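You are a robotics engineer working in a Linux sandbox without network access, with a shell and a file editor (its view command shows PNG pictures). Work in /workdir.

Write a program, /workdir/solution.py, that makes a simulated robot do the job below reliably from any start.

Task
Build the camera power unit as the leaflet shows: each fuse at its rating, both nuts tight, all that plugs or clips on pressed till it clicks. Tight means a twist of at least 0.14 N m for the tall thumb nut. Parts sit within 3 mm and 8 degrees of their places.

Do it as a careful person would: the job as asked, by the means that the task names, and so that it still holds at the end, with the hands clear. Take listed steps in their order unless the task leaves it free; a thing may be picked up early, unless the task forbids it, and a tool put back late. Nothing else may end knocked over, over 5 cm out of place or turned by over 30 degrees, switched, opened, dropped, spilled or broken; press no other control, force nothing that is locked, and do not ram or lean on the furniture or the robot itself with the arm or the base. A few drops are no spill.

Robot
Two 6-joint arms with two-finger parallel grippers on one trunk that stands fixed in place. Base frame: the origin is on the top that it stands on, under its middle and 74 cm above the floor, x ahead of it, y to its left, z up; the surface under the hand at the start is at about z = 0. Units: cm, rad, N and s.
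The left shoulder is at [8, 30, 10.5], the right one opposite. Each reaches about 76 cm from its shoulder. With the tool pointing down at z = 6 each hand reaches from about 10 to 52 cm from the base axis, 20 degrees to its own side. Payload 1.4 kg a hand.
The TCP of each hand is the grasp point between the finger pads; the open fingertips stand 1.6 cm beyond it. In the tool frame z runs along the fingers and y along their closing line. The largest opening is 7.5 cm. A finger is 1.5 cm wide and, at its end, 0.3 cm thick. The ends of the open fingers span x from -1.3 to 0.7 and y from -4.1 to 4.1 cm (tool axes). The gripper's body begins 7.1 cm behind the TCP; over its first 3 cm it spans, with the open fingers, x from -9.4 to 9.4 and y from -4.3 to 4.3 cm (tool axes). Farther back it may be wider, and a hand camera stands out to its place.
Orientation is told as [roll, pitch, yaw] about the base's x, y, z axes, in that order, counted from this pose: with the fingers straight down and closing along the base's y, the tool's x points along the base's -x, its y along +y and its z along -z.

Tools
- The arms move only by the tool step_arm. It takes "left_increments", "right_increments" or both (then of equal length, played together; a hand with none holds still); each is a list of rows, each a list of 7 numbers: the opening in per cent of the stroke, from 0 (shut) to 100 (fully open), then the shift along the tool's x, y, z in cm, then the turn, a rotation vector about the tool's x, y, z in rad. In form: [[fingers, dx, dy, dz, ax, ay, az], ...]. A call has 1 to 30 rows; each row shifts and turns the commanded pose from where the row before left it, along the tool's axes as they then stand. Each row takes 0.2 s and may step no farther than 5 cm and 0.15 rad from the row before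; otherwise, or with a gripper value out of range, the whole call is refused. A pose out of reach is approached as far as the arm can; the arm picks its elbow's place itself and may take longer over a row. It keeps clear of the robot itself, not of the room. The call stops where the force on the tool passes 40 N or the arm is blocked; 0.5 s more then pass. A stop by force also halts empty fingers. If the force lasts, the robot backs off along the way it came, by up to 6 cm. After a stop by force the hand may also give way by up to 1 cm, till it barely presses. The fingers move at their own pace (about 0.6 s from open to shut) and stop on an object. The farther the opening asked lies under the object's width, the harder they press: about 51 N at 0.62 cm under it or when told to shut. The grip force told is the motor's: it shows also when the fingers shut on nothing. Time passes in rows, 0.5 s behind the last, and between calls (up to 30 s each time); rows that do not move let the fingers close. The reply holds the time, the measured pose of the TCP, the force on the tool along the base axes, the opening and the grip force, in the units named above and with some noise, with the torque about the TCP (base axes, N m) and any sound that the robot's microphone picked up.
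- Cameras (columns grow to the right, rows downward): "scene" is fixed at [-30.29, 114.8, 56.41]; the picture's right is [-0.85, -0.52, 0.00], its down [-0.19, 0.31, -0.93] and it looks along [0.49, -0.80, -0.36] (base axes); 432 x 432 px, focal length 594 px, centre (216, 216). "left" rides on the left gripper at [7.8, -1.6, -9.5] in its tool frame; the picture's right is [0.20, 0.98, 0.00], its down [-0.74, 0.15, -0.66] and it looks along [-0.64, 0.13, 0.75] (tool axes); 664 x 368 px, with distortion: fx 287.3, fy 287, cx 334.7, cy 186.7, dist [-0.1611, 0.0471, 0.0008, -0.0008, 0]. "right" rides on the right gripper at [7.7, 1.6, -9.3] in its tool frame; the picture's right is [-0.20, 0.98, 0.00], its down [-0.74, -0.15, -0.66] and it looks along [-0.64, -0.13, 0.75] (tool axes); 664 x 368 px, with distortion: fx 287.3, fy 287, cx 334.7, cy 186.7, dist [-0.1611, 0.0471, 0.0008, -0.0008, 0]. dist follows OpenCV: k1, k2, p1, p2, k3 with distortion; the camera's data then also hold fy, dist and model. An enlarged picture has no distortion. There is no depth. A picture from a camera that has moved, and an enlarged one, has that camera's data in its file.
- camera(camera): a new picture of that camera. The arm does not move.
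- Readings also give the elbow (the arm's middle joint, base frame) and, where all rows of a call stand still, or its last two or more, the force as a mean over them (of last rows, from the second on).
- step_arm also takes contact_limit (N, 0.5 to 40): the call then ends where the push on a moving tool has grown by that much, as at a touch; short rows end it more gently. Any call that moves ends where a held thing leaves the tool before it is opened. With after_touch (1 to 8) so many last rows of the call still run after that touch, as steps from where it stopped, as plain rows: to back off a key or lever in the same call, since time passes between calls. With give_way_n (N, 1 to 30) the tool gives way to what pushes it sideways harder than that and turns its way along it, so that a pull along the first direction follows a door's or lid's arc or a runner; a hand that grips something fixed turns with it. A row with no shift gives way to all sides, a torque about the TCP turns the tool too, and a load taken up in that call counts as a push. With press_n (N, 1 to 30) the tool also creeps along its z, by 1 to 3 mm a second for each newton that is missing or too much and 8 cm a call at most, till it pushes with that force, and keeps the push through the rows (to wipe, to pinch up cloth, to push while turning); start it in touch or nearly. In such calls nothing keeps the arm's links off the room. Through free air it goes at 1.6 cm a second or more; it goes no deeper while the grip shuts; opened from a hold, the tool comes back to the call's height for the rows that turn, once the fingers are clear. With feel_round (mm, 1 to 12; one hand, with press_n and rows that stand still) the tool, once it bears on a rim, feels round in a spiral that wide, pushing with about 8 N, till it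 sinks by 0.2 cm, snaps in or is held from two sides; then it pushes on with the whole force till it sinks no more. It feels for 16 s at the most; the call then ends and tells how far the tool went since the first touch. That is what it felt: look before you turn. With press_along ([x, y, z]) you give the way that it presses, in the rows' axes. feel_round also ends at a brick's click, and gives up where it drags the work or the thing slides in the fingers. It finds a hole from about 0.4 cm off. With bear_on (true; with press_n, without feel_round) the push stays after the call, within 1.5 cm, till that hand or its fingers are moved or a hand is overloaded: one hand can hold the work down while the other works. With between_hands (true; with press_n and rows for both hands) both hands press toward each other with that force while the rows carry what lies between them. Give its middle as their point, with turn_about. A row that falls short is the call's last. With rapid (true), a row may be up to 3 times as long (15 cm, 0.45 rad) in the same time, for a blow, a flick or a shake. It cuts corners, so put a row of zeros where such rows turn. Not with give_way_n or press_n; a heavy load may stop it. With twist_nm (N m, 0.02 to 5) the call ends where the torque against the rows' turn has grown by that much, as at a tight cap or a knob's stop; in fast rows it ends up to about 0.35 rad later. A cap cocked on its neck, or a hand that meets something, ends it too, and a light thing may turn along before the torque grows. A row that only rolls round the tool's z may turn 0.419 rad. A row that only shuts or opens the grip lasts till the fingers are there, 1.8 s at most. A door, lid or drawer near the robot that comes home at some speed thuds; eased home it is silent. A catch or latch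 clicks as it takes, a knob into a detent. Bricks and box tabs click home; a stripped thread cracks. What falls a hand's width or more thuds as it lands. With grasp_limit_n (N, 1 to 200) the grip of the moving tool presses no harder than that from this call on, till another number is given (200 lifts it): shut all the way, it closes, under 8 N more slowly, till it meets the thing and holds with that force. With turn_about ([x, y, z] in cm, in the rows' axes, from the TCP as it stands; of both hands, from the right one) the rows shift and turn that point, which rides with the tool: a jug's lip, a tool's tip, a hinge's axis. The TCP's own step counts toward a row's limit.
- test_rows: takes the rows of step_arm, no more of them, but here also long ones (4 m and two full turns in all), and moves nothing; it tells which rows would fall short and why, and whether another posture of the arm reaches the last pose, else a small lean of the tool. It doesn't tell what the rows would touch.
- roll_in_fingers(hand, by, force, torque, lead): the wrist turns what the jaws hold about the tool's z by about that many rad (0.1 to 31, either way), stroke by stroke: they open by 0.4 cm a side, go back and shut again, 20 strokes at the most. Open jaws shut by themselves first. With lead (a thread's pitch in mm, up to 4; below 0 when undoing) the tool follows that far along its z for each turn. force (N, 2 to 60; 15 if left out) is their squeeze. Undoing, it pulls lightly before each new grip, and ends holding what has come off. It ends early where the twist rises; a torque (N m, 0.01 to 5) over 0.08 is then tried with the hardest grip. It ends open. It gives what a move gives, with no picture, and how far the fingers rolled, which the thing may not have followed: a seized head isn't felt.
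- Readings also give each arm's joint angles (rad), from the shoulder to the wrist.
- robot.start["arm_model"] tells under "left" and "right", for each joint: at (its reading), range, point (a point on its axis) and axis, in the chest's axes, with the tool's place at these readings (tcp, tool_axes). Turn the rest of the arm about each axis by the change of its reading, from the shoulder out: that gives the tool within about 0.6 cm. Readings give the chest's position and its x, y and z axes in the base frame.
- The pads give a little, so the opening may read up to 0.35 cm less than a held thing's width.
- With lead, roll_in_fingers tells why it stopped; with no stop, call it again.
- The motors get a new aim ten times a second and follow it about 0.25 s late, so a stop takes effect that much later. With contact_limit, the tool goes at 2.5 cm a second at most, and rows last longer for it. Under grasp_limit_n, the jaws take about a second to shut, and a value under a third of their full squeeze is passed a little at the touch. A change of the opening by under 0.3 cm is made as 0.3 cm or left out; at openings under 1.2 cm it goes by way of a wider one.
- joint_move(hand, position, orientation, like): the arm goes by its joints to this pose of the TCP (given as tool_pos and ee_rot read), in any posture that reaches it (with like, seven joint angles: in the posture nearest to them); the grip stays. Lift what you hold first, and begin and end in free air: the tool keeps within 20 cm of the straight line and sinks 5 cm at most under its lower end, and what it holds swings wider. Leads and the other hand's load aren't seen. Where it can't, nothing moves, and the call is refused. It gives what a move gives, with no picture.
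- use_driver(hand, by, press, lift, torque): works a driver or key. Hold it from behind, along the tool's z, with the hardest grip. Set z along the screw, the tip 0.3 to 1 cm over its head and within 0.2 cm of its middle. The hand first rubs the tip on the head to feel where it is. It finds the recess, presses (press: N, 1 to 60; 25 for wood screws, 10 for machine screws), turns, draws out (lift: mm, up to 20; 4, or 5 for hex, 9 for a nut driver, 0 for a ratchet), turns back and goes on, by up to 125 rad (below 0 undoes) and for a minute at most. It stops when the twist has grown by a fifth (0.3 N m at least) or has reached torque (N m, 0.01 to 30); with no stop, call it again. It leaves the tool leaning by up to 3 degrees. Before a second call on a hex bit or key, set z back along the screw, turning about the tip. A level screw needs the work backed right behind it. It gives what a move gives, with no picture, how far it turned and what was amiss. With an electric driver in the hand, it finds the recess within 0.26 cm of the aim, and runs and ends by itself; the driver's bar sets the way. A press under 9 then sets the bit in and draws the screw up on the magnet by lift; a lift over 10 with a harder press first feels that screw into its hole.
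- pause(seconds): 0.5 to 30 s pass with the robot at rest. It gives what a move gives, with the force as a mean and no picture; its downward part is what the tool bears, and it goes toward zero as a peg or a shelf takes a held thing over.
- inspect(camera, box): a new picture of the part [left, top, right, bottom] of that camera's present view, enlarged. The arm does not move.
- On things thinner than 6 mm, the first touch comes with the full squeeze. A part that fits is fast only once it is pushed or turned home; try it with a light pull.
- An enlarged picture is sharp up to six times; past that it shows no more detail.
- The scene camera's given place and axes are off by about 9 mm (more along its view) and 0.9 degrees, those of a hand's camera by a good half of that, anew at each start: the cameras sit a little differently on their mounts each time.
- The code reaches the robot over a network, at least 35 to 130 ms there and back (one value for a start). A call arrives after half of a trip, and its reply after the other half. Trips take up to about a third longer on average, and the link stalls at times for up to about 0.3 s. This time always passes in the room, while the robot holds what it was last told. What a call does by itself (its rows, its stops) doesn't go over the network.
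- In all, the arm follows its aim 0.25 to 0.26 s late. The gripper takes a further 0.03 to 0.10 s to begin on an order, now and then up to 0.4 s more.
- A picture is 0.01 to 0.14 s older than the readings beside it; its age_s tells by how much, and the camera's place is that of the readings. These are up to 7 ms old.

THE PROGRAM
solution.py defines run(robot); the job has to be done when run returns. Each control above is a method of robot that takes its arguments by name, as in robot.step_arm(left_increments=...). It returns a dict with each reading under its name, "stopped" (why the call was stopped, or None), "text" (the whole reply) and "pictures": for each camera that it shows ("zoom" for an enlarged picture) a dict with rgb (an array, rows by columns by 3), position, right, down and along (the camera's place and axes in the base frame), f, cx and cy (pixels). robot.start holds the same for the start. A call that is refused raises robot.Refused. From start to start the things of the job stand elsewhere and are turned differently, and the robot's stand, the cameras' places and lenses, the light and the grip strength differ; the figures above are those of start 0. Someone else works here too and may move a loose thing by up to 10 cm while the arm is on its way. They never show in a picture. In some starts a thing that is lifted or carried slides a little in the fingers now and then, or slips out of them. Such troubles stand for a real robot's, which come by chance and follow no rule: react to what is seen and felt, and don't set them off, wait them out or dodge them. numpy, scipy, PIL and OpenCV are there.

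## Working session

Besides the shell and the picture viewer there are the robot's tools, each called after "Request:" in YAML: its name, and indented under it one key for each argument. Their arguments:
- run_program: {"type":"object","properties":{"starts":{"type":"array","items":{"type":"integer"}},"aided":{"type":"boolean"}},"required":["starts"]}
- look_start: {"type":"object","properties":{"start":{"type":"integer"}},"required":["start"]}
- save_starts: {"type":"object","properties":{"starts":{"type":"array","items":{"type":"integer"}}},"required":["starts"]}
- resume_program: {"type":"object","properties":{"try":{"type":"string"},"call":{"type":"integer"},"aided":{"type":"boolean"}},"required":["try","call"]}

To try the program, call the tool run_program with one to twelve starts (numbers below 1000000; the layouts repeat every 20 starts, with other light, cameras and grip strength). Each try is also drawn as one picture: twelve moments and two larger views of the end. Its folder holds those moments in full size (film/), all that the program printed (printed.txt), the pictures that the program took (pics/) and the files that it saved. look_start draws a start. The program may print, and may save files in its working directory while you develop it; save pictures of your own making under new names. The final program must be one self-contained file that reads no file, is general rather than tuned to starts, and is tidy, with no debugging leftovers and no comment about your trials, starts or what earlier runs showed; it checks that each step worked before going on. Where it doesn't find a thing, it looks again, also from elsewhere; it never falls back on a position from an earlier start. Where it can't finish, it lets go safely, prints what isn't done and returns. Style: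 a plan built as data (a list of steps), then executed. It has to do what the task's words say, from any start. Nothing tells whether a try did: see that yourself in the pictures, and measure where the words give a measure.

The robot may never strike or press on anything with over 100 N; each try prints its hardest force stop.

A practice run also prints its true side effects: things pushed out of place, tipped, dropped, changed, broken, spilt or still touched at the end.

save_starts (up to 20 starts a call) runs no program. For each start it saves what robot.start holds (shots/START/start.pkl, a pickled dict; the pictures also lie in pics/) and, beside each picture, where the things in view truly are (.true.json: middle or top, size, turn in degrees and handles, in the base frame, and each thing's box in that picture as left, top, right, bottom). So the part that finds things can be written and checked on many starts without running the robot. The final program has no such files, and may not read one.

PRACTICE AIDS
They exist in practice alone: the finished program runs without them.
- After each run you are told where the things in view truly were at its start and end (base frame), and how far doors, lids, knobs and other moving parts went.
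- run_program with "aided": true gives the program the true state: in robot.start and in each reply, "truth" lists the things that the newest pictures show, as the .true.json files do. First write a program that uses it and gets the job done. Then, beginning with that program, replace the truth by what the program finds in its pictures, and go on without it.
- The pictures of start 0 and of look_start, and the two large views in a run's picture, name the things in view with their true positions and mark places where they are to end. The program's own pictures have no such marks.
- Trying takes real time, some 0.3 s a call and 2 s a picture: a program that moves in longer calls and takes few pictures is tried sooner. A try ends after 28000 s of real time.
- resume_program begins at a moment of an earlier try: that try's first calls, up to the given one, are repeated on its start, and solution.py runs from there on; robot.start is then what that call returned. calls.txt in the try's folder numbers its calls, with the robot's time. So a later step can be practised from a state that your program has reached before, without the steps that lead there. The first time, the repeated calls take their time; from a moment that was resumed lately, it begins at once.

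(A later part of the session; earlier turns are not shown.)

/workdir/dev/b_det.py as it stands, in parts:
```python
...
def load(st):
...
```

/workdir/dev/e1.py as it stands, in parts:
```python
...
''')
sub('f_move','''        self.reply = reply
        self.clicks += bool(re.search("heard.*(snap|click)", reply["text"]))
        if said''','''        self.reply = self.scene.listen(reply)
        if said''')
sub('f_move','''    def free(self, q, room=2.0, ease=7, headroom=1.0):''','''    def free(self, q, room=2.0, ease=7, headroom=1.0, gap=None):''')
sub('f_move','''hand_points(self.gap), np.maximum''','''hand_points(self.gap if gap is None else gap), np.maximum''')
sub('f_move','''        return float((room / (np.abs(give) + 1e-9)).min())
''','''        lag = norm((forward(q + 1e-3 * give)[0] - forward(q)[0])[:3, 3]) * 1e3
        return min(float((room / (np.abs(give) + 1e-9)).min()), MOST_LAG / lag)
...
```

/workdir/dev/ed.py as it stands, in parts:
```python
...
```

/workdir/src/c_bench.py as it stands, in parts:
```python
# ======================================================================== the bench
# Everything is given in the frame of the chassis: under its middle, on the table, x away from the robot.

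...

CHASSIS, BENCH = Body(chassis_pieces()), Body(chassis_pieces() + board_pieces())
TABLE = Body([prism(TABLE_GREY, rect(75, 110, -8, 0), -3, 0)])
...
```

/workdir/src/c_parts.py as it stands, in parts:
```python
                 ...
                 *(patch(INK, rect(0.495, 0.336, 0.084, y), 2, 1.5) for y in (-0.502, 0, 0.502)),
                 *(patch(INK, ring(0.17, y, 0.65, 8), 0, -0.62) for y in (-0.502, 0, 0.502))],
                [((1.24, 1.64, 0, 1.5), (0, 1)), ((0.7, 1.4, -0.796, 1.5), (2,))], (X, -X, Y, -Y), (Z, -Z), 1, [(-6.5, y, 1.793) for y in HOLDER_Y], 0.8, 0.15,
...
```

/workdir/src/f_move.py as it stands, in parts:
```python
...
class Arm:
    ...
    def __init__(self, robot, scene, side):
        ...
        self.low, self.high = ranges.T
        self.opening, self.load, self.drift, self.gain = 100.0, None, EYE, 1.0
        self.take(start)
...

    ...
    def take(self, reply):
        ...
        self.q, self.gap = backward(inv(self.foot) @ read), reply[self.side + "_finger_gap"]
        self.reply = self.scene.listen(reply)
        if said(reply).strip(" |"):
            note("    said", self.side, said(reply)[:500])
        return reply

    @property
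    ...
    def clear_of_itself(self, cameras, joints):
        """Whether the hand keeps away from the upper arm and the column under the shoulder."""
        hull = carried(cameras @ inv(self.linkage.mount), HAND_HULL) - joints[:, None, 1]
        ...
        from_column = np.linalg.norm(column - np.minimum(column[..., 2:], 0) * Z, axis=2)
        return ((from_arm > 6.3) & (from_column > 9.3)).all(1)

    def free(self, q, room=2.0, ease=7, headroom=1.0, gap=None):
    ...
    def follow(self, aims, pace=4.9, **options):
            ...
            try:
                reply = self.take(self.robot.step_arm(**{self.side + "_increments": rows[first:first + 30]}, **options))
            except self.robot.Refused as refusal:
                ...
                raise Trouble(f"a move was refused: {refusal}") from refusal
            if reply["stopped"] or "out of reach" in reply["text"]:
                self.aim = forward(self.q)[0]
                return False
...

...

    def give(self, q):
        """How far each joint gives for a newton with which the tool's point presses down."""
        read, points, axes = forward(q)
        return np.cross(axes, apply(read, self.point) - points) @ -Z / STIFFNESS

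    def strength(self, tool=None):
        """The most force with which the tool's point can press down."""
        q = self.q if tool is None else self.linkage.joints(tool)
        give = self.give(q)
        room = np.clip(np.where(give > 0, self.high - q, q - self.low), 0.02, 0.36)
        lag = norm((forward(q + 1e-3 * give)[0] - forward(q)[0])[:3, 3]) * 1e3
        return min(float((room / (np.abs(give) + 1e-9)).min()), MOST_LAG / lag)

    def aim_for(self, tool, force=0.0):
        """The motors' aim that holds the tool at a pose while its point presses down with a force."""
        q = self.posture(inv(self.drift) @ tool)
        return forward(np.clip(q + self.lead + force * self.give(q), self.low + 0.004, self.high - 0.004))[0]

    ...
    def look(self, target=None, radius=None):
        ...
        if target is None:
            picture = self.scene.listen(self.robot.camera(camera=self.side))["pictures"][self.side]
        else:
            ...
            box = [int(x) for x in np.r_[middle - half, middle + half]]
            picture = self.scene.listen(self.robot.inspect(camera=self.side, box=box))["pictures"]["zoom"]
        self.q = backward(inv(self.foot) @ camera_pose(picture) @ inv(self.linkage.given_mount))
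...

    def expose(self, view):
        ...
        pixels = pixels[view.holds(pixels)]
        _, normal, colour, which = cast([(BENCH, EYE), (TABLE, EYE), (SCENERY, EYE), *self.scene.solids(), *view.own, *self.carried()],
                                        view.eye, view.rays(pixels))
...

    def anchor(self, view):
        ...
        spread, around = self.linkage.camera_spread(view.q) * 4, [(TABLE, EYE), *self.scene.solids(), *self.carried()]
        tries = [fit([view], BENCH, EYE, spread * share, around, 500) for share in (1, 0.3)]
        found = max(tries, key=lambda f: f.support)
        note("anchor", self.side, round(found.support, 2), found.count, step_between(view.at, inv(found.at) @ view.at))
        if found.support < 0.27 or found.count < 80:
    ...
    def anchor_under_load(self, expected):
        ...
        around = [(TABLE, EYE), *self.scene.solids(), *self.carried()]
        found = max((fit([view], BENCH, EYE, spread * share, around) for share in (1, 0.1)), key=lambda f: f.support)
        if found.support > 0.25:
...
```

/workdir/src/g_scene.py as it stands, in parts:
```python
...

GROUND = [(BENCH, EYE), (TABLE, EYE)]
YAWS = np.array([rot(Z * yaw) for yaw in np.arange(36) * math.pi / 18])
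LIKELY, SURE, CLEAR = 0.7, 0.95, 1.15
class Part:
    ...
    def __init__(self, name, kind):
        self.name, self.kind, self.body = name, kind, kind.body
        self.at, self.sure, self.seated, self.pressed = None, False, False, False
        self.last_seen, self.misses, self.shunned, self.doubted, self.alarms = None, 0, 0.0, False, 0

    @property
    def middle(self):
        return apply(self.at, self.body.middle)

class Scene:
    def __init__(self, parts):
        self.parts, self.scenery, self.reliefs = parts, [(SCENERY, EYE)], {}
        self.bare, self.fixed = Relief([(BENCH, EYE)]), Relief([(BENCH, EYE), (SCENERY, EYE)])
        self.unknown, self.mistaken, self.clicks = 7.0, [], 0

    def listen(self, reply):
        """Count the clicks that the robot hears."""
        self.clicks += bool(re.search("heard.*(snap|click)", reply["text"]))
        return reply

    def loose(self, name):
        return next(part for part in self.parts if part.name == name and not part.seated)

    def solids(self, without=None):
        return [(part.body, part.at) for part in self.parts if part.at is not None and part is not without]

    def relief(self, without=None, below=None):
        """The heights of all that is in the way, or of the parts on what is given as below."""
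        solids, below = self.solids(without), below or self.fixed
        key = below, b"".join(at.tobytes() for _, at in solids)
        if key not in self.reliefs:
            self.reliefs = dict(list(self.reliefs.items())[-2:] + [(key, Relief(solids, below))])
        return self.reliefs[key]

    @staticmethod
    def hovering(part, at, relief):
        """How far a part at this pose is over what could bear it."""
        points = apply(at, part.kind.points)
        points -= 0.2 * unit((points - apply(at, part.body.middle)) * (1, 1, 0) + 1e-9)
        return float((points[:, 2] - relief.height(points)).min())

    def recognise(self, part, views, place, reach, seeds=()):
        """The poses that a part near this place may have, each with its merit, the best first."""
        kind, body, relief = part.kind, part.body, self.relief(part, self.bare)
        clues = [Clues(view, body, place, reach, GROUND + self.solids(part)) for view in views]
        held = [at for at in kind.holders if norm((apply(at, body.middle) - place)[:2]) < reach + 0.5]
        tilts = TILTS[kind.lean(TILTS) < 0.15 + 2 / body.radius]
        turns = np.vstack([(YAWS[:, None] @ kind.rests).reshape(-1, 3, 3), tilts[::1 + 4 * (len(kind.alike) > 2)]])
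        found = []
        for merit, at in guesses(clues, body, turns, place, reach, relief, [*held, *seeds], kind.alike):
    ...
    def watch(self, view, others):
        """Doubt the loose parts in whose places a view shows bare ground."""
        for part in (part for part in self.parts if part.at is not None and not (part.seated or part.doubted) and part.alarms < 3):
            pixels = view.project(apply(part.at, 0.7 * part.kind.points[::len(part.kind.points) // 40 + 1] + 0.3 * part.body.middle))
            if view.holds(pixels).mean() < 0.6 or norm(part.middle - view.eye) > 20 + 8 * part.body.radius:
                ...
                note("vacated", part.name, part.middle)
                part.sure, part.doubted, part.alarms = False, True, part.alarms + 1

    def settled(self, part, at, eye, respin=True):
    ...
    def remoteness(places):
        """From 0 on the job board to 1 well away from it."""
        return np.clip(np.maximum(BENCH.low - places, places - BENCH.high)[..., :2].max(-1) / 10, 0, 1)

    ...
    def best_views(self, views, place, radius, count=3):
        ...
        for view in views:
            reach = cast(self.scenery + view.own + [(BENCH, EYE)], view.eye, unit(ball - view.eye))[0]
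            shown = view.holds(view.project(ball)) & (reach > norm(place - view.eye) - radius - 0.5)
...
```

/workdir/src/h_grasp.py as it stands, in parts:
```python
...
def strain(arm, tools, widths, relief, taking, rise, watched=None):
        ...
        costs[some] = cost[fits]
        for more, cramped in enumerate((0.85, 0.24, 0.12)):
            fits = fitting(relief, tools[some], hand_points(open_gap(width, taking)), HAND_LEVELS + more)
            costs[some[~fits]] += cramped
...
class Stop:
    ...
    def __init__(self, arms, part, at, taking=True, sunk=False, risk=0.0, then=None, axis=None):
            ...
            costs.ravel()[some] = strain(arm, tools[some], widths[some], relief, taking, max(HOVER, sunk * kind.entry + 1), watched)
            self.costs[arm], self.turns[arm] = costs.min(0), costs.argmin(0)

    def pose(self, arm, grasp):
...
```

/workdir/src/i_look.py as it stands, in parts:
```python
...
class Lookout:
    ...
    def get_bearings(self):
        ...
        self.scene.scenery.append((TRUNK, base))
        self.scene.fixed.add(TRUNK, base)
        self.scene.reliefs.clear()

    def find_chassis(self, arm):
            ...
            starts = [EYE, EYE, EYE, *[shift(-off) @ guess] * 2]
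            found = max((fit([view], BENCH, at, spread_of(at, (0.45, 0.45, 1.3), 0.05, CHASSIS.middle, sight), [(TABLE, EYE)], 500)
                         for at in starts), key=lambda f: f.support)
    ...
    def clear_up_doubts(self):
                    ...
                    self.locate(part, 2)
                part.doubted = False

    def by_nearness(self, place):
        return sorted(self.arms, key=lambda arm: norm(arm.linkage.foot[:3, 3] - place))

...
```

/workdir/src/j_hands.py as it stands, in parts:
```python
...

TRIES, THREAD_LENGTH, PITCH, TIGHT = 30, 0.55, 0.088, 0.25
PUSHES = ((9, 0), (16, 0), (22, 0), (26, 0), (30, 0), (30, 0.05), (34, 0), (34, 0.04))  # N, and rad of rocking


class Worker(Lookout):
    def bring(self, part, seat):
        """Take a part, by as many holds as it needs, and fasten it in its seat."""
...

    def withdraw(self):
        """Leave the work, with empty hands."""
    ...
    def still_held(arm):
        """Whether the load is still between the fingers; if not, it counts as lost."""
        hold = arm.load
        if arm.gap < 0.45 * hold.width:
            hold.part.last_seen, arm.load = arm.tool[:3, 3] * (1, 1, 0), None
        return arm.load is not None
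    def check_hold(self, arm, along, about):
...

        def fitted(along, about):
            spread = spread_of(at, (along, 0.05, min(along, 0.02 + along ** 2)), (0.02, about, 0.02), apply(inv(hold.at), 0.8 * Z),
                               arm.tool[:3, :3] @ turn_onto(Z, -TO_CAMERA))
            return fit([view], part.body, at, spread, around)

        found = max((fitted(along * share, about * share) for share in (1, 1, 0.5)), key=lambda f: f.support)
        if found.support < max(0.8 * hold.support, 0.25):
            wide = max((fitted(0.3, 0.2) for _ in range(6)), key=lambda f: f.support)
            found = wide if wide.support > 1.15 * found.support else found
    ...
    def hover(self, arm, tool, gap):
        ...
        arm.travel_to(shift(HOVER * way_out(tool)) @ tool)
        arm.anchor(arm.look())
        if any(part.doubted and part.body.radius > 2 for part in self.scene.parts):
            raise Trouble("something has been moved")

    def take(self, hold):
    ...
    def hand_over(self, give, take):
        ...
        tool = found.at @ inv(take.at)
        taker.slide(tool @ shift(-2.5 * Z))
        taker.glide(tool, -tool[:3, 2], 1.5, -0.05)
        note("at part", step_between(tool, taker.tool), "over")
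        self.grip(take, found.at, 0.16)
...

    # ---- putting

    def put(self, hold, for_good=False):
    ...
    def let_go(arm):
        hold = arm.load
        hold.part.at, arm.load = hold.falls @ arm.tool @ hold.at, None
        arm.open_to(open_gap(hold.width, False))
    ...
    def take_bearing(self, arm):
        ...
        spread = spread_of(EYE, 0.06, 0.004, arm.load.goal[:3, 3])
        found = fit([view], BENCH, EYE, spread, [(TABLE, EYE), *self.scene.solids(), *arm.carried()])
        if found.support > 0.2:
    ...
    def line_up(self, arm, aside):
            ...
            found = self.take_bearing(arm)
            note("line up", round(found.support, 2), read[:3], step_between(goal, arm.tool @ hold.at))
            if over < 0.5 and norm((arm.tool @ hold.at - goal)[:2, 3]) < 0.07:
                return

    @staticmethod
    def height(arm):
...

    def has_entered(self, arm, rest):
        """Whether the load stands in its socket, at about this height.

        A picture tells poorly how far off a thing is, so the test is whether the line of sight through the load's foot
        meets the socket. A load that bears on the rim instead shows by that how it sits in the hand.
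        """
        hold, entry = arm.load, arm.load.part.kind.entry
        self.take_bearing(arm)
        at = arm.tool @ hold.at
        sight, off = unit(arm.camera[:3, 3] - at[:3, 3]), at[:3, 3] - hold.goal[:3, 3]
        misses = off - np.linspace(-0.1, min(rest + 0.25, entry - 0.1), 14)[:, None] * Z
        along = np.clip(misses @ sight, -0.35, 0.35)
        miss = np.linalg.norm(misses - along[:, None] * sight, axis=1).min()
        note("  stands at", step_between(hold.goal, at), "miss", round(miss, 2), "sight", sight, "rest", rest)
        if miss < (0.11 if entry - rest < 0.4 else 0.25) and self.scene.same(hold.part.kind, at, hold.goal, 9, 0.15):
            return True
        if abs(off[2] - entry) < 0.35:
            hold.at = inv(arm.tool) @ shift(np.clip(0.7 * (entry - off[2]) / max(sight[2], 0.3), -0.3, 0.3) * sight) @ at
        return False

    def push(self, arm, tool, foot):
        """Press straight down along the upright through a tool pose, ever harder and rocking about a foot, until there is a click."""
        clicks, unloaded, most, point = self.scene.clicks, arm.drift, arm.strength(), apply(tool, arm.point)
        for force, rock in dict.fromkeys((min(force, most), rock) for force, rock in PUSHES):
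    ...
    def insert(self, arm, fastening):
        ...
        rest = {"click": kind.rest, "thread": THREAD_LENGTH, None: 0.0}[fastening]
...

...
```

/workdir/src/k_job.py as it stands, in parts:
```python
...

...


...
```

```bash
cd /workdir/dev; cat > e6.py <<'E'
from ed import *
import re
# ---- models
sub('c_parts','patch(INK, ring(0.17, y, 0.65, 8), 0, -0.62)','patch((140, 140, 145), ring(0.188, y, 0.845, 10), 0, -0.62)')
sub('c_bench','CHASSIS, BENCH = Body(chassis_pieces()), Body(chassis_pieces() + board_pieces())','CHASSIS, BOARD = Body(chassis_pieces()), Body(board_pieces())',
 "# Everything is given in the frame of the chassis: under its middle, on the table, x away from the robot.",
 "# The bench's frame: on the table under the middle of the chassis as it stands at first, x away from the robot.")
# ---- scene
sub('g_scene','GROUND = [(BENCH, EYE), (TABLE, EYE)]\n','')
span('g_scene','        self.at, self.sure, self.seated, self.pressed','    @property\n    def middle','''        self.at, self.last_seen, self.sure, self.doubted, self.seated, self.clicked = None, None, False, False, False, False
        self.tries, self.misses, self.presses, self.alarms, self.shunned = 0, 0, 0, 0, 0.0

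''')
span('g_scene','class Scene:','    def solids(self, without','''class Scene:
    """Where the things are; upset is set when a large one turns out to have moved."""

    def __init__(self, parts):
        self.parts, self.scenery, self.mistaken = parts, [(SCENERY, EYE)], []
        self.unknown, self.clicks, self.upset, self.unfastened = 7.0, 0, False, None
        self.place_chassis(EYE)

    def place_chassis(self, at):
        self.chassis = at
        self.bench = Body([Piece(apply(at, p.corners), p.colour, p.solid, p.rounding) for p in CHASSIS.pieces] + BOARD.pieces)
        self.ground, self.bare = [(self.bench, EYE), (TABLE, EYE)], Relief([(self.bench, EYE)])
        self.fixed, self.reliefs = Relief(self.scenery, self.bare), {}

    def follow_chassis(self, view, around):
        """See whether the chassis has slid on the job board, and with it all that is in it. True if it has."""
        def seen(body, at, other):
            return max((fit([view], body, at, spread_of(at, (wide, wide, 0.1), (0.004, 0.004, wide / 16)), [other, *around], 500)
                        for wide in (0.25, 0.8)), key=lambda f: f.support)

        chassis = seen(CHASSIS, self.chassis, (BOARD, EYE))
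        board = seen(BOARD, EYE, (CHASSIS, chassis.at))
        step = step_between(self.chassis, inv(board.at) @ chassis.at) * (1, 1, 0, 0, 0, 1)
        if not all(f.support > 0.33 and f.count > 150 and np.diag(f.spread)[:2].max() < 0.04 ** 2 for f in (chassis, board)) \\
                or norm(step * (1, 1, 1, 0, 0, 10)) < 0.3:
            return False
        note("chassis slid", step, round(chassis.support, 2), round(board.support, 2))
        for part in self.parts:
            if part.at is not None and (np.abs(apply(inv(self.chassis), part.middle)) < CHASSIS.high)[:2].all():
                part.at = nudged(self.chassis, step) @ inv(self.chassis) @ part.at
        self.place_chassis(nudged(self.chassis, step))
        self.upset = True
        return True

    def listen(self, text, arm):
        """Count the clicks that the robot hears; a pop tells that the part at the arm's fingers has come off again."""
        self.clicks += bool(re.search("heard.*(snap|click)", text))
        if re.search("heard.*pop", text):
            self.clicks -= 1
            fingertips = apply(arm.tool, FINGERTIP[None])
            near = sorted((part for part in self.parts if part.at is not None and part.kind.fastening == "click" and not arm.load),
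                          key=lambda part: part.body.clearance(apply(inv(part.at), fingertips), 30)[0])
            for part in near[:1]:
                part.seated, part.sure, part.presses = False, False, 0

    def seat(self, part, at):
        """Take note of a part that is in its place."""
        part.at, part.sure, part.seated, part.clicked = at, True, True, part.kind.fastening == "click"
        self.unfastened = None if part.kind.fastening else part
        print(f"{part.name}: in place")

''')
sub('g_scene','''        for part in (part for part in self.parts if part.at is not None and not (part.seated or part.doubted) and part.alarms < 3):
''','''        loose = [part for part in self.parts if part.at is not None and (part is self.unfastened or not part.seated)]
        for part in (part for part in loose if not part.doubted and part.alarms < 3):
''','''                part.sure, part.doubted, part.alarms = False, True, part.alarms + 1
''','''                part.sure, part.seated, part.doubted, part.alarms = False, False, True, part.alarms + 1
                self.upset |= part.body.radius > 2
''','np.maximum(BENCH.low - places, places - BENCH.high)','np.maximum(BOARD.low - places, places - BOARD.high)',
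'view.own + [(BENCH, EYE)]','view.own + self.ground[:1]')
s=open('/workdir/src/g_scene.py').read().replace('GROUND','self.ground');open('/workdir/src/g_scene.py','w').write(s)
s=open('/workdir/src/j_hands.py').read().replace('GROUND','self.scene.ground').replace('fit([view], BENCH,','fit([view], self.scene.bench,');open('/workdir/src/j_hands.py','w').write(s)
sub('i_look','fit([view], BENCH, at,','fit([view], self.scene.bench, at,','''        self.scene.fixed.add(TRUNK, base)
        self.scene.reliefs.clear()
''','''        self.scene.place_chassis(EYE)
''','''                part.doubted = False

    def by_near''','''                part.doubted = False
        self.scene.upset = False

    def by_near''')
# ---- arm
sub('f_move','self.opening, self.load, self.drift, self.gain = 100.0, None, EYE, 1.0','self.opening, self.load, self.drift, self.gain, self.barred = 100.0, None, EYE, 1.0, []',
'''        self.reply = self.scene.listen(reply)
        if said(reply).strip(" |"):
            note("    said", self.side, said(reply)[:500])
        return reply
''','''        self.reply = reply

    def ask(self, control, **arguments):
        reply = getattr(self.robot, control)(**arguments)
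        self.scene.listen(reply["text"], self)
        note("    said", self.side, said(reply)[:500], control)
        return reply
''',
'reply = self.take(self.robot.step_arm(**{self.side + "_increments": rows[first:first + 30]}, **options))',
'self.take(self.ask("step_arm", **{self.side + "_increments": rows[first:first + 30]}, **options))',
'''            if reply["stopped"] or "out of reach" in reply["text"]:
''','''            if "would meet the robot" in self.reply["text"]:
                self.barred.append(self.linkage.shape(self.q))
            if self.reply["stopped"] or "out of reach" in self.reply["text"]:
''',
'self.scene.listen(self.robot.camera(camera=self.side))["pictures"]','self.ask("camera", camera=self.side)["pictures"]',
'self.scene.listen(self.robot.inspect(camera=self.side, box=box))["pictures"]','self.ask("inspect", camera=self.side, box=box)["pictures"]',
'''        return ((from_arm > 6.3) & (from_column > 9.3)).all(1)
''','''        clear = ((from_arm > 6.3) & (from_column > 9.3)).all(1)
        for camera, places in self.barred:
            clear &= np.linalg.norm(cameras[:, :3, 3] - camera[:3, 3], axis=1) + np.linalg.norm(joints[:, 4] - places[4], axis=1) > 8
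        return clear
''',
'keeps away from the upper arm and the column under the shoulder."""','keeps away from the upper arm, the column under the shoulder, and where the robot has barred it."""',
'cast([(BENCH, EYE), (TABLE, EYE), (SCENERY, EYE), *self','cast([*self.scene.ground, (SCENERY, EYE), *self',
'''        tries = [fit([view], BENCH, EYE, spread * share, around, 500) for share in (1, 0.3)]
        found = max(tries, key=lambda f: f.support)
''','''
        def bench():
            return max((fit([view], self.scene.bench, EYE, spread * share, around, 500) for share in (1, 0.3)), key=lambda f: f.support)

        found = bench()
        if found.support < 0.42 and not self.scene.unknown and self.scene.follow_chassis(view, around):
            found = bench()
''','fit([view], BENCH, EYE, spread * share, around) for','fit([view], self.scene.bench, EYE, spread * share, around) for',
'force * self.give(q),','force * self.give(q)[0],')
span('f_move','    def give(self, q):','    def aim_for','''    def give(self, q):
        """For a newton with which the tool's point presses down: how far each joint gives, and how far the tool trails its aim."""
        read, points, axes = forward(q)
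        levers = read[..., None, :3, 3] - points
        give = np.cross(axes, levers + (read[..., :3, :3] @ self.point)[..., None, :]) @ -Z / STIFFNESS
        return give, np.linalg.norm((give[..., None] * np.cross(axes, levers)).sum(-2), axis=-1)

    def strength(self, tools):
        """The most force with which the tool's point can press down."""
        q = self.linkage.joints(tools)
        give, lag = self.give(q)
        room = np.clip(np.where(give > 0, self.high - q, q - self.low), 0.02, 0.36)
        return np.minimum((room / (np.abs(give) + 1e-9)).min(-1), MOST_LAG / lag)

''')
# ---- planner
sub('h_grasp','''        for more, cramped in enumerate((0.85, 0.24, 0.12)):
''','''        for more, cramped in enumerate((0.85, 0.24, 0.12) if taking else (0.9, 0.4, 0.2), not taking):
''','''            self.costs[arm], self.turns[arm] = costs.min(0), costs.argmin(0)
''','''            fits = np.flatnonzero(np.isfinite(costs) * sunk * (not taking))
            costs.ravel()[fits] += 2 * kind.rest * self.handicap(arm, tools[fits])
            self.costs[arm], self.turns[arm] = costs.min(0), costs.argmin(0)

    @staticmethod
    def handicap(arm, tools):
        """A cost for tool poses in which the arm cannot push a plug home, or sees it too flatly or steeply."""
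        steep = tools[:, 2, :3] @ TO_CAMERA
        return 0.3 * np.maximum(28 - arm.strength(tools), 0) + 8 * np.maximum(0.55 - steep, 0) + 15 * np.maximum(steep - 0.86, 0)
''')
# ---- hands
span('j_hands','TRIES, THREAD_LENGTH','PUSHES =','TRIES, THREAD_LENGTH, PITCH, TIGHT = 30, 0.55, 0.088, 0.25\nDOWNWARD = np.array([yaw @ rot(Y * lean) @ TOOL_DOWN for yaw in YAWS for lean in (-0.3, 0, 0.3)])\n')
span('j_hands','    def bring(self','    def withdraw(self','''    def carry_out(self, plan):
        """Work at the first step that is not done, till all are."""
        while to_do := [step for step in plan if not step.part.seated]:
            part, seat = to_do[0]
            if part.tries == TRIES:
                raise Trouble(f"the {part.name} could not be brought to its place")
            part.tries += 1
            try:
                self.advance(part, seat)
            except Trouble as trouble:
                print(f"{part.name}: {trouble}")
                self.recover()
                part.sure, part.misses = part.seated, part.misses + 1
            self.clear_up_doubts()

    def advance(self, part, place):
        """Bring a part nearer to its seat, or fasten it there."""
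        self.locate(part)
        seat = self.scene.chassis @ shift(place)
        if self.stands_in(part, seat):
            return self.fasten(part, seat)
        holds = plan_holds(self.arms, part, seat) if part.misses % 4 < 3 else []
        if not holds:
            part.misses += 1
            return self.shove(part)
        used = holds[:1 + (holds[0].sunk is None)]
        try:
            self.take(used[0])
            if len(used) > 1:
                self.hand_over(*used)
            self.put(used[-1], used == holds)
        except Trouble:
            part.shunned += 0.3 * sum(hold.similar for hold in used)
            raise

    def stands_in(self, part, seat):
        """Whether a part is in its seat, if not yet all the way down, and it is worth fastening it there."""
        height = part.at[2, 3] - seat[2, 3]
        most = min(part.kind.entry + 0.05, 1.0) if part.kind.fastening and not part.presses else 0.25
        return height < most and part.presses < 3 and self.scene.same(part.kind, part.at, shift(height * Z) @ seat, 0.4, 0.15)

    def fasten(self, part, seat):
        if part.kind.fastening == "click":
            self.press_home(part, seat)
        elif part.kind.fastening == "thread":
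            self.screw_down(part, seat)
        self.scene.seat(part, seat)

    def recover(self):
        """Lift the hands clear and empty them."""
        for arm in self.arms:
            with contextlib.suppress(Trouble):
                if not self.still_held(arm) and arm.opening == 0 and arm.gap > 0.2:
                    arm.open_to(arm.gap + 0.8)
                self.lift_clear(arm)
        for arm, attempt in itertools.product(self.arms, range(6)):
            if self.still_held(arm):
                with contextlib.suppress(Trouble):
                    self.lift_clear(arm)
                    self.set_down(arm, 0.3 + attempt) if attempt < 5 else self.lower_load(arm)

''')
sub('j_hands','''        hold = arm.load
        if arm.gap < 0.45 * hold.width:
''','''        hold = arm.load
        if hold and arm.gap < 0.45 * hold.width:
''','''        def fitted(along, about):
            spread = spread_of(at, (along, 0.05, min(along, 0.02 + along ** 2)), (0.02, about, 0.02), apply(inv(hold.at), 0.8 * Z),
                               arm.tool[:3, :3] @ turn_onto(Z, -TO_CAMERA))
            return fit([view], part.body, at, spread, around)
''','''        def fitted(along, about, turned=0.0):
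            pads = apply(inv(hold.at), 0.8 * Z)
            guess = at @ shift(pads) @ spin(turned * hold.at[1, :3]) @ shift(-pads)
            spread = spread_of(guess, (along, 0.05, min(along, 0.02 + along ** 2)), (0.02, about, 0.02), pads,
                               arm.tool[:3, :3] @ turn_onto(Z, -TO_CAMERA))
            return fit([view], part.body, guess, spread, around)
''','''(fitted(0.3, 0.2) for _ in range(6))''','''(fitted(0.3, 0.2, turned) for turned in (0, 0, 0, 0.35, -0.35, 0.7, -0.7))''',
'''        arm.anchor(arm.look())
        if any(part.doubted and part.body.radius > 2 for part in self.scene.parts):
            raise Trouble("something has been moved")
''','''        self.check_scene(arm)

    def check_scene(self, arm):
        arm.anchor(arm.look())
        if self.scene.upset:
            raise Trouble("something has been moved")
''','''        taker.slide(tool @ shift(-2.5 * Z))
        taker.glide(tool, -tool[:3, 2], 1.5, -0.05)
''','''        giver.drift = found.at @ inv(giver.tool @ give.at) @ giver.drift
        for back in (2.5, 1.8, 1.5):
            taker.slide(tool @ shift(-back * Z))
        self.guide(giver, taker)
        taker.glide(tool, -tool[:3, 2], 1.2, -0.05)
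''','''    # ---- putting
''','''    def guide(self, giver, taker):
        """The taker sees poorly how far off the load is, so the giver looks where the taker's fingers are."""
        view, fingers = giver.look(apply(taker.tool, 0.5 * Z), 2.8), Body(finger_pieces(taker.gap, FINGER[:3]))
        view.own = [giver.hand_solid(False), *giver.carried()]
        spread = spread_of(taker.tool, (0.1, 0.1, 0.3), 0.008, FINGERTIP, taker.tool[:3, :3] @ turn_onto(Z, -TO_CAMERA))
        found = max((fit([view], fingers, taker.tool, spread * share, self.scene.ground + self.scene.solids()) for share in (1, 1, 0.25)),
                    key=lambda f: f.support)
        note("guide", round(found.support, 2), found.count, turn_onto(Z, -TO_CAMERA).T @ step_between(taker.tool, found.at)[:3],
             "cos", round(unit(view.eye - taker.tool[:3, 3]) @ taker.tool[:3, :3] @ TO_CAMERA, 2))
        keep(view, fingers, found.at, "guide")
        if found.support > 0.3 and found.count > 40:
            taker.drift = found.at @ inv(taker.tool) @ taker.drift

    # ---- putting
''')
span('j_hands','        arm.anchor(arm.look())\n        if not hold.sunk:','    @staticmethod\n    def let_go','''        if hold.sunk:
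            self.check_scene(arm)
            self.insert(arm, kind.fastening if for_good else None)
        else:
            arm.anchor(arm.look())
            self.check_hold(arm, 0.06, 0.04)
            with contextlib.suppress(Trouble):
                arm.glide(hold.goal @ inv(hold.at), Z, 0.8, -0.1)
        self.let_go(arm)
        if for_good and kind.fastening == "click" and self.scene.clicks > clicks:
            return self.scene.seat(part, hold.goal)
        view, found = self.sight(arm, part, part.at, 0.15, 0.05)
        if found.support > 0.2:
            part.at = found.at if for_good else self.scene.settled(part, found.at, view.eye)
            part.sure = bool(kind.fastening) if for_good else np.allclose(hold.falls, EYE) and (hold.sunk or kind.lean(part.at) < 0.05)
        note("left at", step_between(hold.goal, found.at), "sure", part.sure)

    def set_down(self, arm, chance):
        """Put the load down on a free spot, so that it lies steadily if that can be."""
        hold, part = arm.load, arm.load.part
        free, anyhow = spots(self.arms, part, arm.tool[:3, 3]), []
        for spot, turn in itertools.product(free, DOWNWARD):
            at = pose(turn) @ hold.at
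            lowest = min(apply(at, part.body.corners)[:, 2].min(), (FINGER_POINTS @ turn[2]).min() - 0.3)
            anyhow.append(shift(spot - apply(at, part.body.middle) * (1, 1, 0) - lowest * Z) @ at)
        places = np.array(anyhow + [at for spot in free for at in lying_poses(part, spot, YAWS)])
        tools = places @ inv(hold.at)
        costs = strain(arm, tools, np.full(len(places), hold.width), self.scene.relief(), False, HOVER)
        costs += 2.5 * (np.arange(len(costs)) < len(anyhow)) + 8 * np.maximum(tools[:, 2, 2] + 0.7, 0) + RANDOM.uniform(0, chance, len(costs))
        if np.isinf(costs).all():
            raise Trouble("there is no room to put it down")
        hold.goal, hold.falls, hold.sunk = places[costs.argmin()], EYE, False
        self.put(hold)
        part.sure = False

    def lower_load(self, arm):
        """Let the load go right here, as low as the hand can get."""
        tools = np.array([shift(-depth * Z) @ arm.tool for depth in np.arange(0, 40, 0.3)])
        arm.slide(tools[max(arm.free(arm.linkage.joints(tools), 0.0, 2, 0.0).argmin() - 1, 0)])
        self.let_go(arm)

''')
sub('j_hands','hold.part.at, arm.load = hold.falls @ arm.tool @ hold.at, None','hold.part.at, hold.part.presses, arm.load = hold.falls @ arm.tool @ hold.at, 0, None',
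'''            note("line up", round(found.support, 2), read[:3], step_between(goal, arm.tool @ hold.at))
''','''            note("line up", round(found.support, 2), read[:3], step_between(goal, arm.tool @ hold.at))
            tool = shift(0.15 * Z) @ hold.goal @ inv(hold.at)
            if not (self.scene.relief().clear(apply(tool, hand_points(hold.width)), HAND_LEVELS - 1) and arm.reaches(arm.linkage.joints(tool), -0.04)):
                raise Trouble("it has slid in the fingers")
''','self.scene.clicks, arm.drift, arm.strength(), apply','self.scene.clicks, arm.drift, arm.strength(tool), apply')
span('j_hands','    def has_entered(self','    def push(self','''    def has_entered(self, arm, rest):
        """Whether the load is plainly in its socket; None where the free way in is too short to tell, but it may be."""
        hold, kind = arm.load, arm.load.part.kind
        self.take_bearing(arm)
        at, way = arm.tool @ hold.at, kind.entry - rest
        sight, off = unit(arm.camera[:3, 3] - at[:3, 3]), at[:3, 3] - hold.goal[:3, 3] - rest * Z
        note("  stands at", step_between(hold.goal, at), "sight", sight, "rest", rest)
        if norm(off[:2]) > 0.45 or not self.scene.same(kind, at, hold.goal, 9, 0.15):
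            return False
        if off[2] < (0.55 * min(way, 1) if way > 0.3 else -0.25):
            return True
        return None if way < 0.3 and norm(off - np.clip(off @ sight, -0.35, 0.35) * sight) < 0.22 else False

    def learn_from_rim(self, arm):
        """A picture tells poorly how far off the load is; the height at which it bears on the socket's rim tells it."""
        hold, at = arm.load, arm.tool @ arm.load.at
        sight, over = unit(arm.camera[:3, 3] - at[:3, 3]), self.height(arm) - hold.part.kind.entry
        if -0.35 < over < 0.7:
            hold.at = inv(arm.tool) @ shift(np.clip(-0.7 * over / max(sight[2], 0.3), -0.3, 0.3) * sight) @ at

''')
span('j_hands','        for attempt in range(6):\n            self.line_up','    def screw_down','''        for attempt in range(7):
            self.line_up(arm, RANDOM.normal(0, 0.02 * attempt, 3) * (1, 1, 0))
            self.sink(arm, rest)
            entered = self.has_entered(arm, rest)
            if fastening == "click" and entered is not False and self.scene.clicks == clicks:
                self.push(arm, hold.goal @ inv(hold.at), hold.goal[:3, 3])
                pushes += 1
                if self.scene.clicks == clicks:
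                    entered = self.has_entered(arm, rest)
                    entered = entered or entered is None and pushes > 2 and arm.strength(arm.tool) < 26
            if self.scene.clicks > clicks:
                return
            if not entered:
                self.learn_from_rim(arm)
                arm.follow([arm.aim_for(shift((kind.entry + 0.8) * Z) @ hold.goal @ inv(hold.at))], 0.5)
            if entered or fastening == "click" and self.height(arm) < kind.entry - 0.1:
                self.bear(arm, self.height(arm), 1.0)
                return
            self.check_hold(arm, 0.08, 0.06)
        raise Trouble("it does not go in")

''')
sub('j_hands','''        turns = np.array([yaw @ rot(Y * lean) @ TOOL_DOWN for yaw in YAWS for lean in (-0.3, 0, 0.3)])
        tools = poses(turns, top - turns @ FINGERTIP)
''','''        tools = poses(DOWNWARD, top - DOWNWARD @ FINGERTIP)
''','cost + 30 / np.array([arm.strength(tool) for tool in tools]) for','cost + 30 / arm.strength(tools) + RANDOM.uniform(0, 0.3 * part.presses, len(cost)) for',
'part.pressed, part.sure = True, False','part.presses, part.sure = part.presses + 1, False')
span('j_hands','        view, found = self.sight(arm, part, seat, 0.15, 0.05)\n        note("pressed home"',None,'''        note("pressed home", self.scene.clicks > clicks)
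        if self.scene.clicks <= clicks and not (part.clicked and part.presses > 1):
            raise Trouble("it does not click")
''')
span('k_job','def make_plan',None,'''def make_plan(parts, ratings):
    """The steps of the leaflet in their order: which part goes to which place in the chassis."""
    steps = [("supply module", (4.6, 5.7, FLOOR_TOP)),
             *(("thumb nut", (x, y, FLOOR_TOP + 0.2)) for x, y in STUDS),
             ("relay", (-5.5, -3.8, 2.9)),
             ("buzzer", (-1.4, -3.8, 2.9)),
             ("tamper contact", (5.0, -4.0, 2.4)),
             *((f"{amps} A fuse", (FUSE_X, y, 3.3)) for amps, y in zip(ratings, ROW_Y)),
             ("fuse guard", (FUSE_X, 5.1, PCB_TOP)),
             *(("terminal block", (TERMINAL_X, y, 3.0)) for y in ROW_Y),
             ("battery", (0.0, -9.4, FLOOR_TOP)),
             ("battery clip", (0.0, -9.4, 6.68))]
    stock = {name: iter([part for part in parts if part.name == name]) for name, _ in steps}
    return [Step(next(stock[name]), place) for name, place in steps]


def run(robot):
    worker = Worker(robot)
    try:
        worker.get_bearings()
        worker.take_stock()
        worker.carry_out(make_plan(worker.scene.parts, worker.read_ratings()))
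    except Trouble as trouble:
        print(f"Stopped: {trouble}. Not done:", ", ".join(part.name for part in worker.scene.parts if not part.seated))
    worker.withdraw()
''')
sub('k_job','"part seat"','"part place"')
sub('j_hands','part, seat = to_do[0]','part, place = to_do[0]','self.advance(part, seat)','self.advance(part, place)')
E
python3 e6.py && grep -n "BENCH\|GROUND\|\.pressed\|\.loose(" ../src/*.py *.py | grep -v "^e[0-9]\|^x_" | cut -c1-120 | head -20; cat build.py sol.py; python3 --version
```

```text
cal_parts.py:9:            sc=[[(BENCH,EYE),(TABLE,EYE),*v.own] for v in vs]
t3.py:13:            _,n,c,wh=cast([(p.body,p.at)]+GROUND+sc.solids(p)+v.own,v.eye,v.rays(px));seen=v.colours(px)
t3.py:19:        px=RANDOM.uniform(0,v.size-1,(600,2));_,n,c,wh=cast(GROUND+sc.solids()+sc.scenery+v.own,v.eye,v.rays(px
t_full.py:42:            part=w.scene.loose(step.part);note('=====',step.part,'call',spy.n);w.limit=time.time()+LIMIT;t=
t_play.py:24:                v=arm.look();sp=spread_of(EYE,0.5,0.03,tool[:3,3]);fo=max((fit([v],BENCH,EYE,sp*s,[(TABLE,E
t_rec.py:12:relief=Relief([(BENCH,EYE)])
t_rec.py:20:        scenes=[[(BENCH,EYE),(TABLE,EYE),*v.own] for v in vs]
t_rec.py:22:        fs=[fit(vs,body,at,spread_of(at,0.03+0.03*body.radius,0.05,body.middle),[(BENCH,EYE),(TABLE,EYE)]) f
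import glob,sys
def source(skip=()):
    return '\n\n'.join(open(f).read() for f in sorted(glob.glob('/workdir/src/*.py')) if not any(s in f for s in skip))
if __name__=='__main__':
    extra=''.join('\n\n'+open(f).read() for f in sys.argv[1:])
    open('/workdir/solution.py','w').write(source()+extra)
import os;os.environ["OPENBLAS_NUM_THREADS"]="1";os.environ["OMP_NUM_THREADS"]="1"
import glob as _g
for _f in sorted(_g.glob('/workdir/src/*.py')):
    exec(compile(open(_f).read(),_f,'exec'),globals())
import pickle,json,sys,time
np.set_printoptions(precision=3,suppress=True,linewidth=200)
Python 3.13.15
```

```bash
cd /workdir; ls; wc -l src/*.py dev/*.py | tail -60
```

```text
dev
pics
runs
shots
solution.py
src
src_bak10
src_bak8
src_bak9
start0
v
    30 src/k_job.py
    11 dev/a_play.py
    11 dev/a_play2.py
    22 dev/armerr.py
    14 dev/armfit.py
    11 dev/b_cand.py
    15 dev/b_det.py
    25 dev/b_plan.py
     6 dev/build.py
    37 dev/cal_bench.py
    34 dev/cal_chassis.py
    26 dev/cal_chassis2.py
    29 dev/cal_chassis3.py
    26 dev/cal_finger.py
    42 dev/cal_parts.py
   267 dev/e1.py
   118 dev/e2.py
    42 dev/e3.py
    35 dev/e4.py
   179 dev/e5.py
   395 dev/e6.py
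    15 dev/ed.py
    49 dev/ex.py
    36 dev/kin.py
    59 dev/models.py
    14 dev/mont.py
    14 dev/off.py
    16 dev/pics.py
    12 dev/poses.py
    10 dev/show.py
     6 dev/sol.py
    27 dev/stock.py
     4 dev/t.py
     1 dev/t1.py
    24 dev/t2.py
    28 dev/t3.py
    64 dev/t_aid.py
    88 dev/t_collect.py
    18 dev/t_find.py
    13 dev/t_fric.py
    11 dev/t_fric2.py
    56 dev/t_full.py
    37 dev/t_glide.py
    39 dev/t_ins.py
    29 dev/t_plan.py
    30 dev/t_play.py
    28 dev/t_rec.py
    19 dev/t_run.py
    20 dev/t_self.py
   117 dev/tools.py
    21 dev/x_ch.py
    18 dev/x_gape.py
     8 dev/x_ins.py
    16 dev/x_mem.py
    21 dev/x_self.py
    20 dev/x_self2.py
    16 dev/x_self3.py
    16 dev/x_th.py
    22 dev/x_vac.py
  5018 total
```

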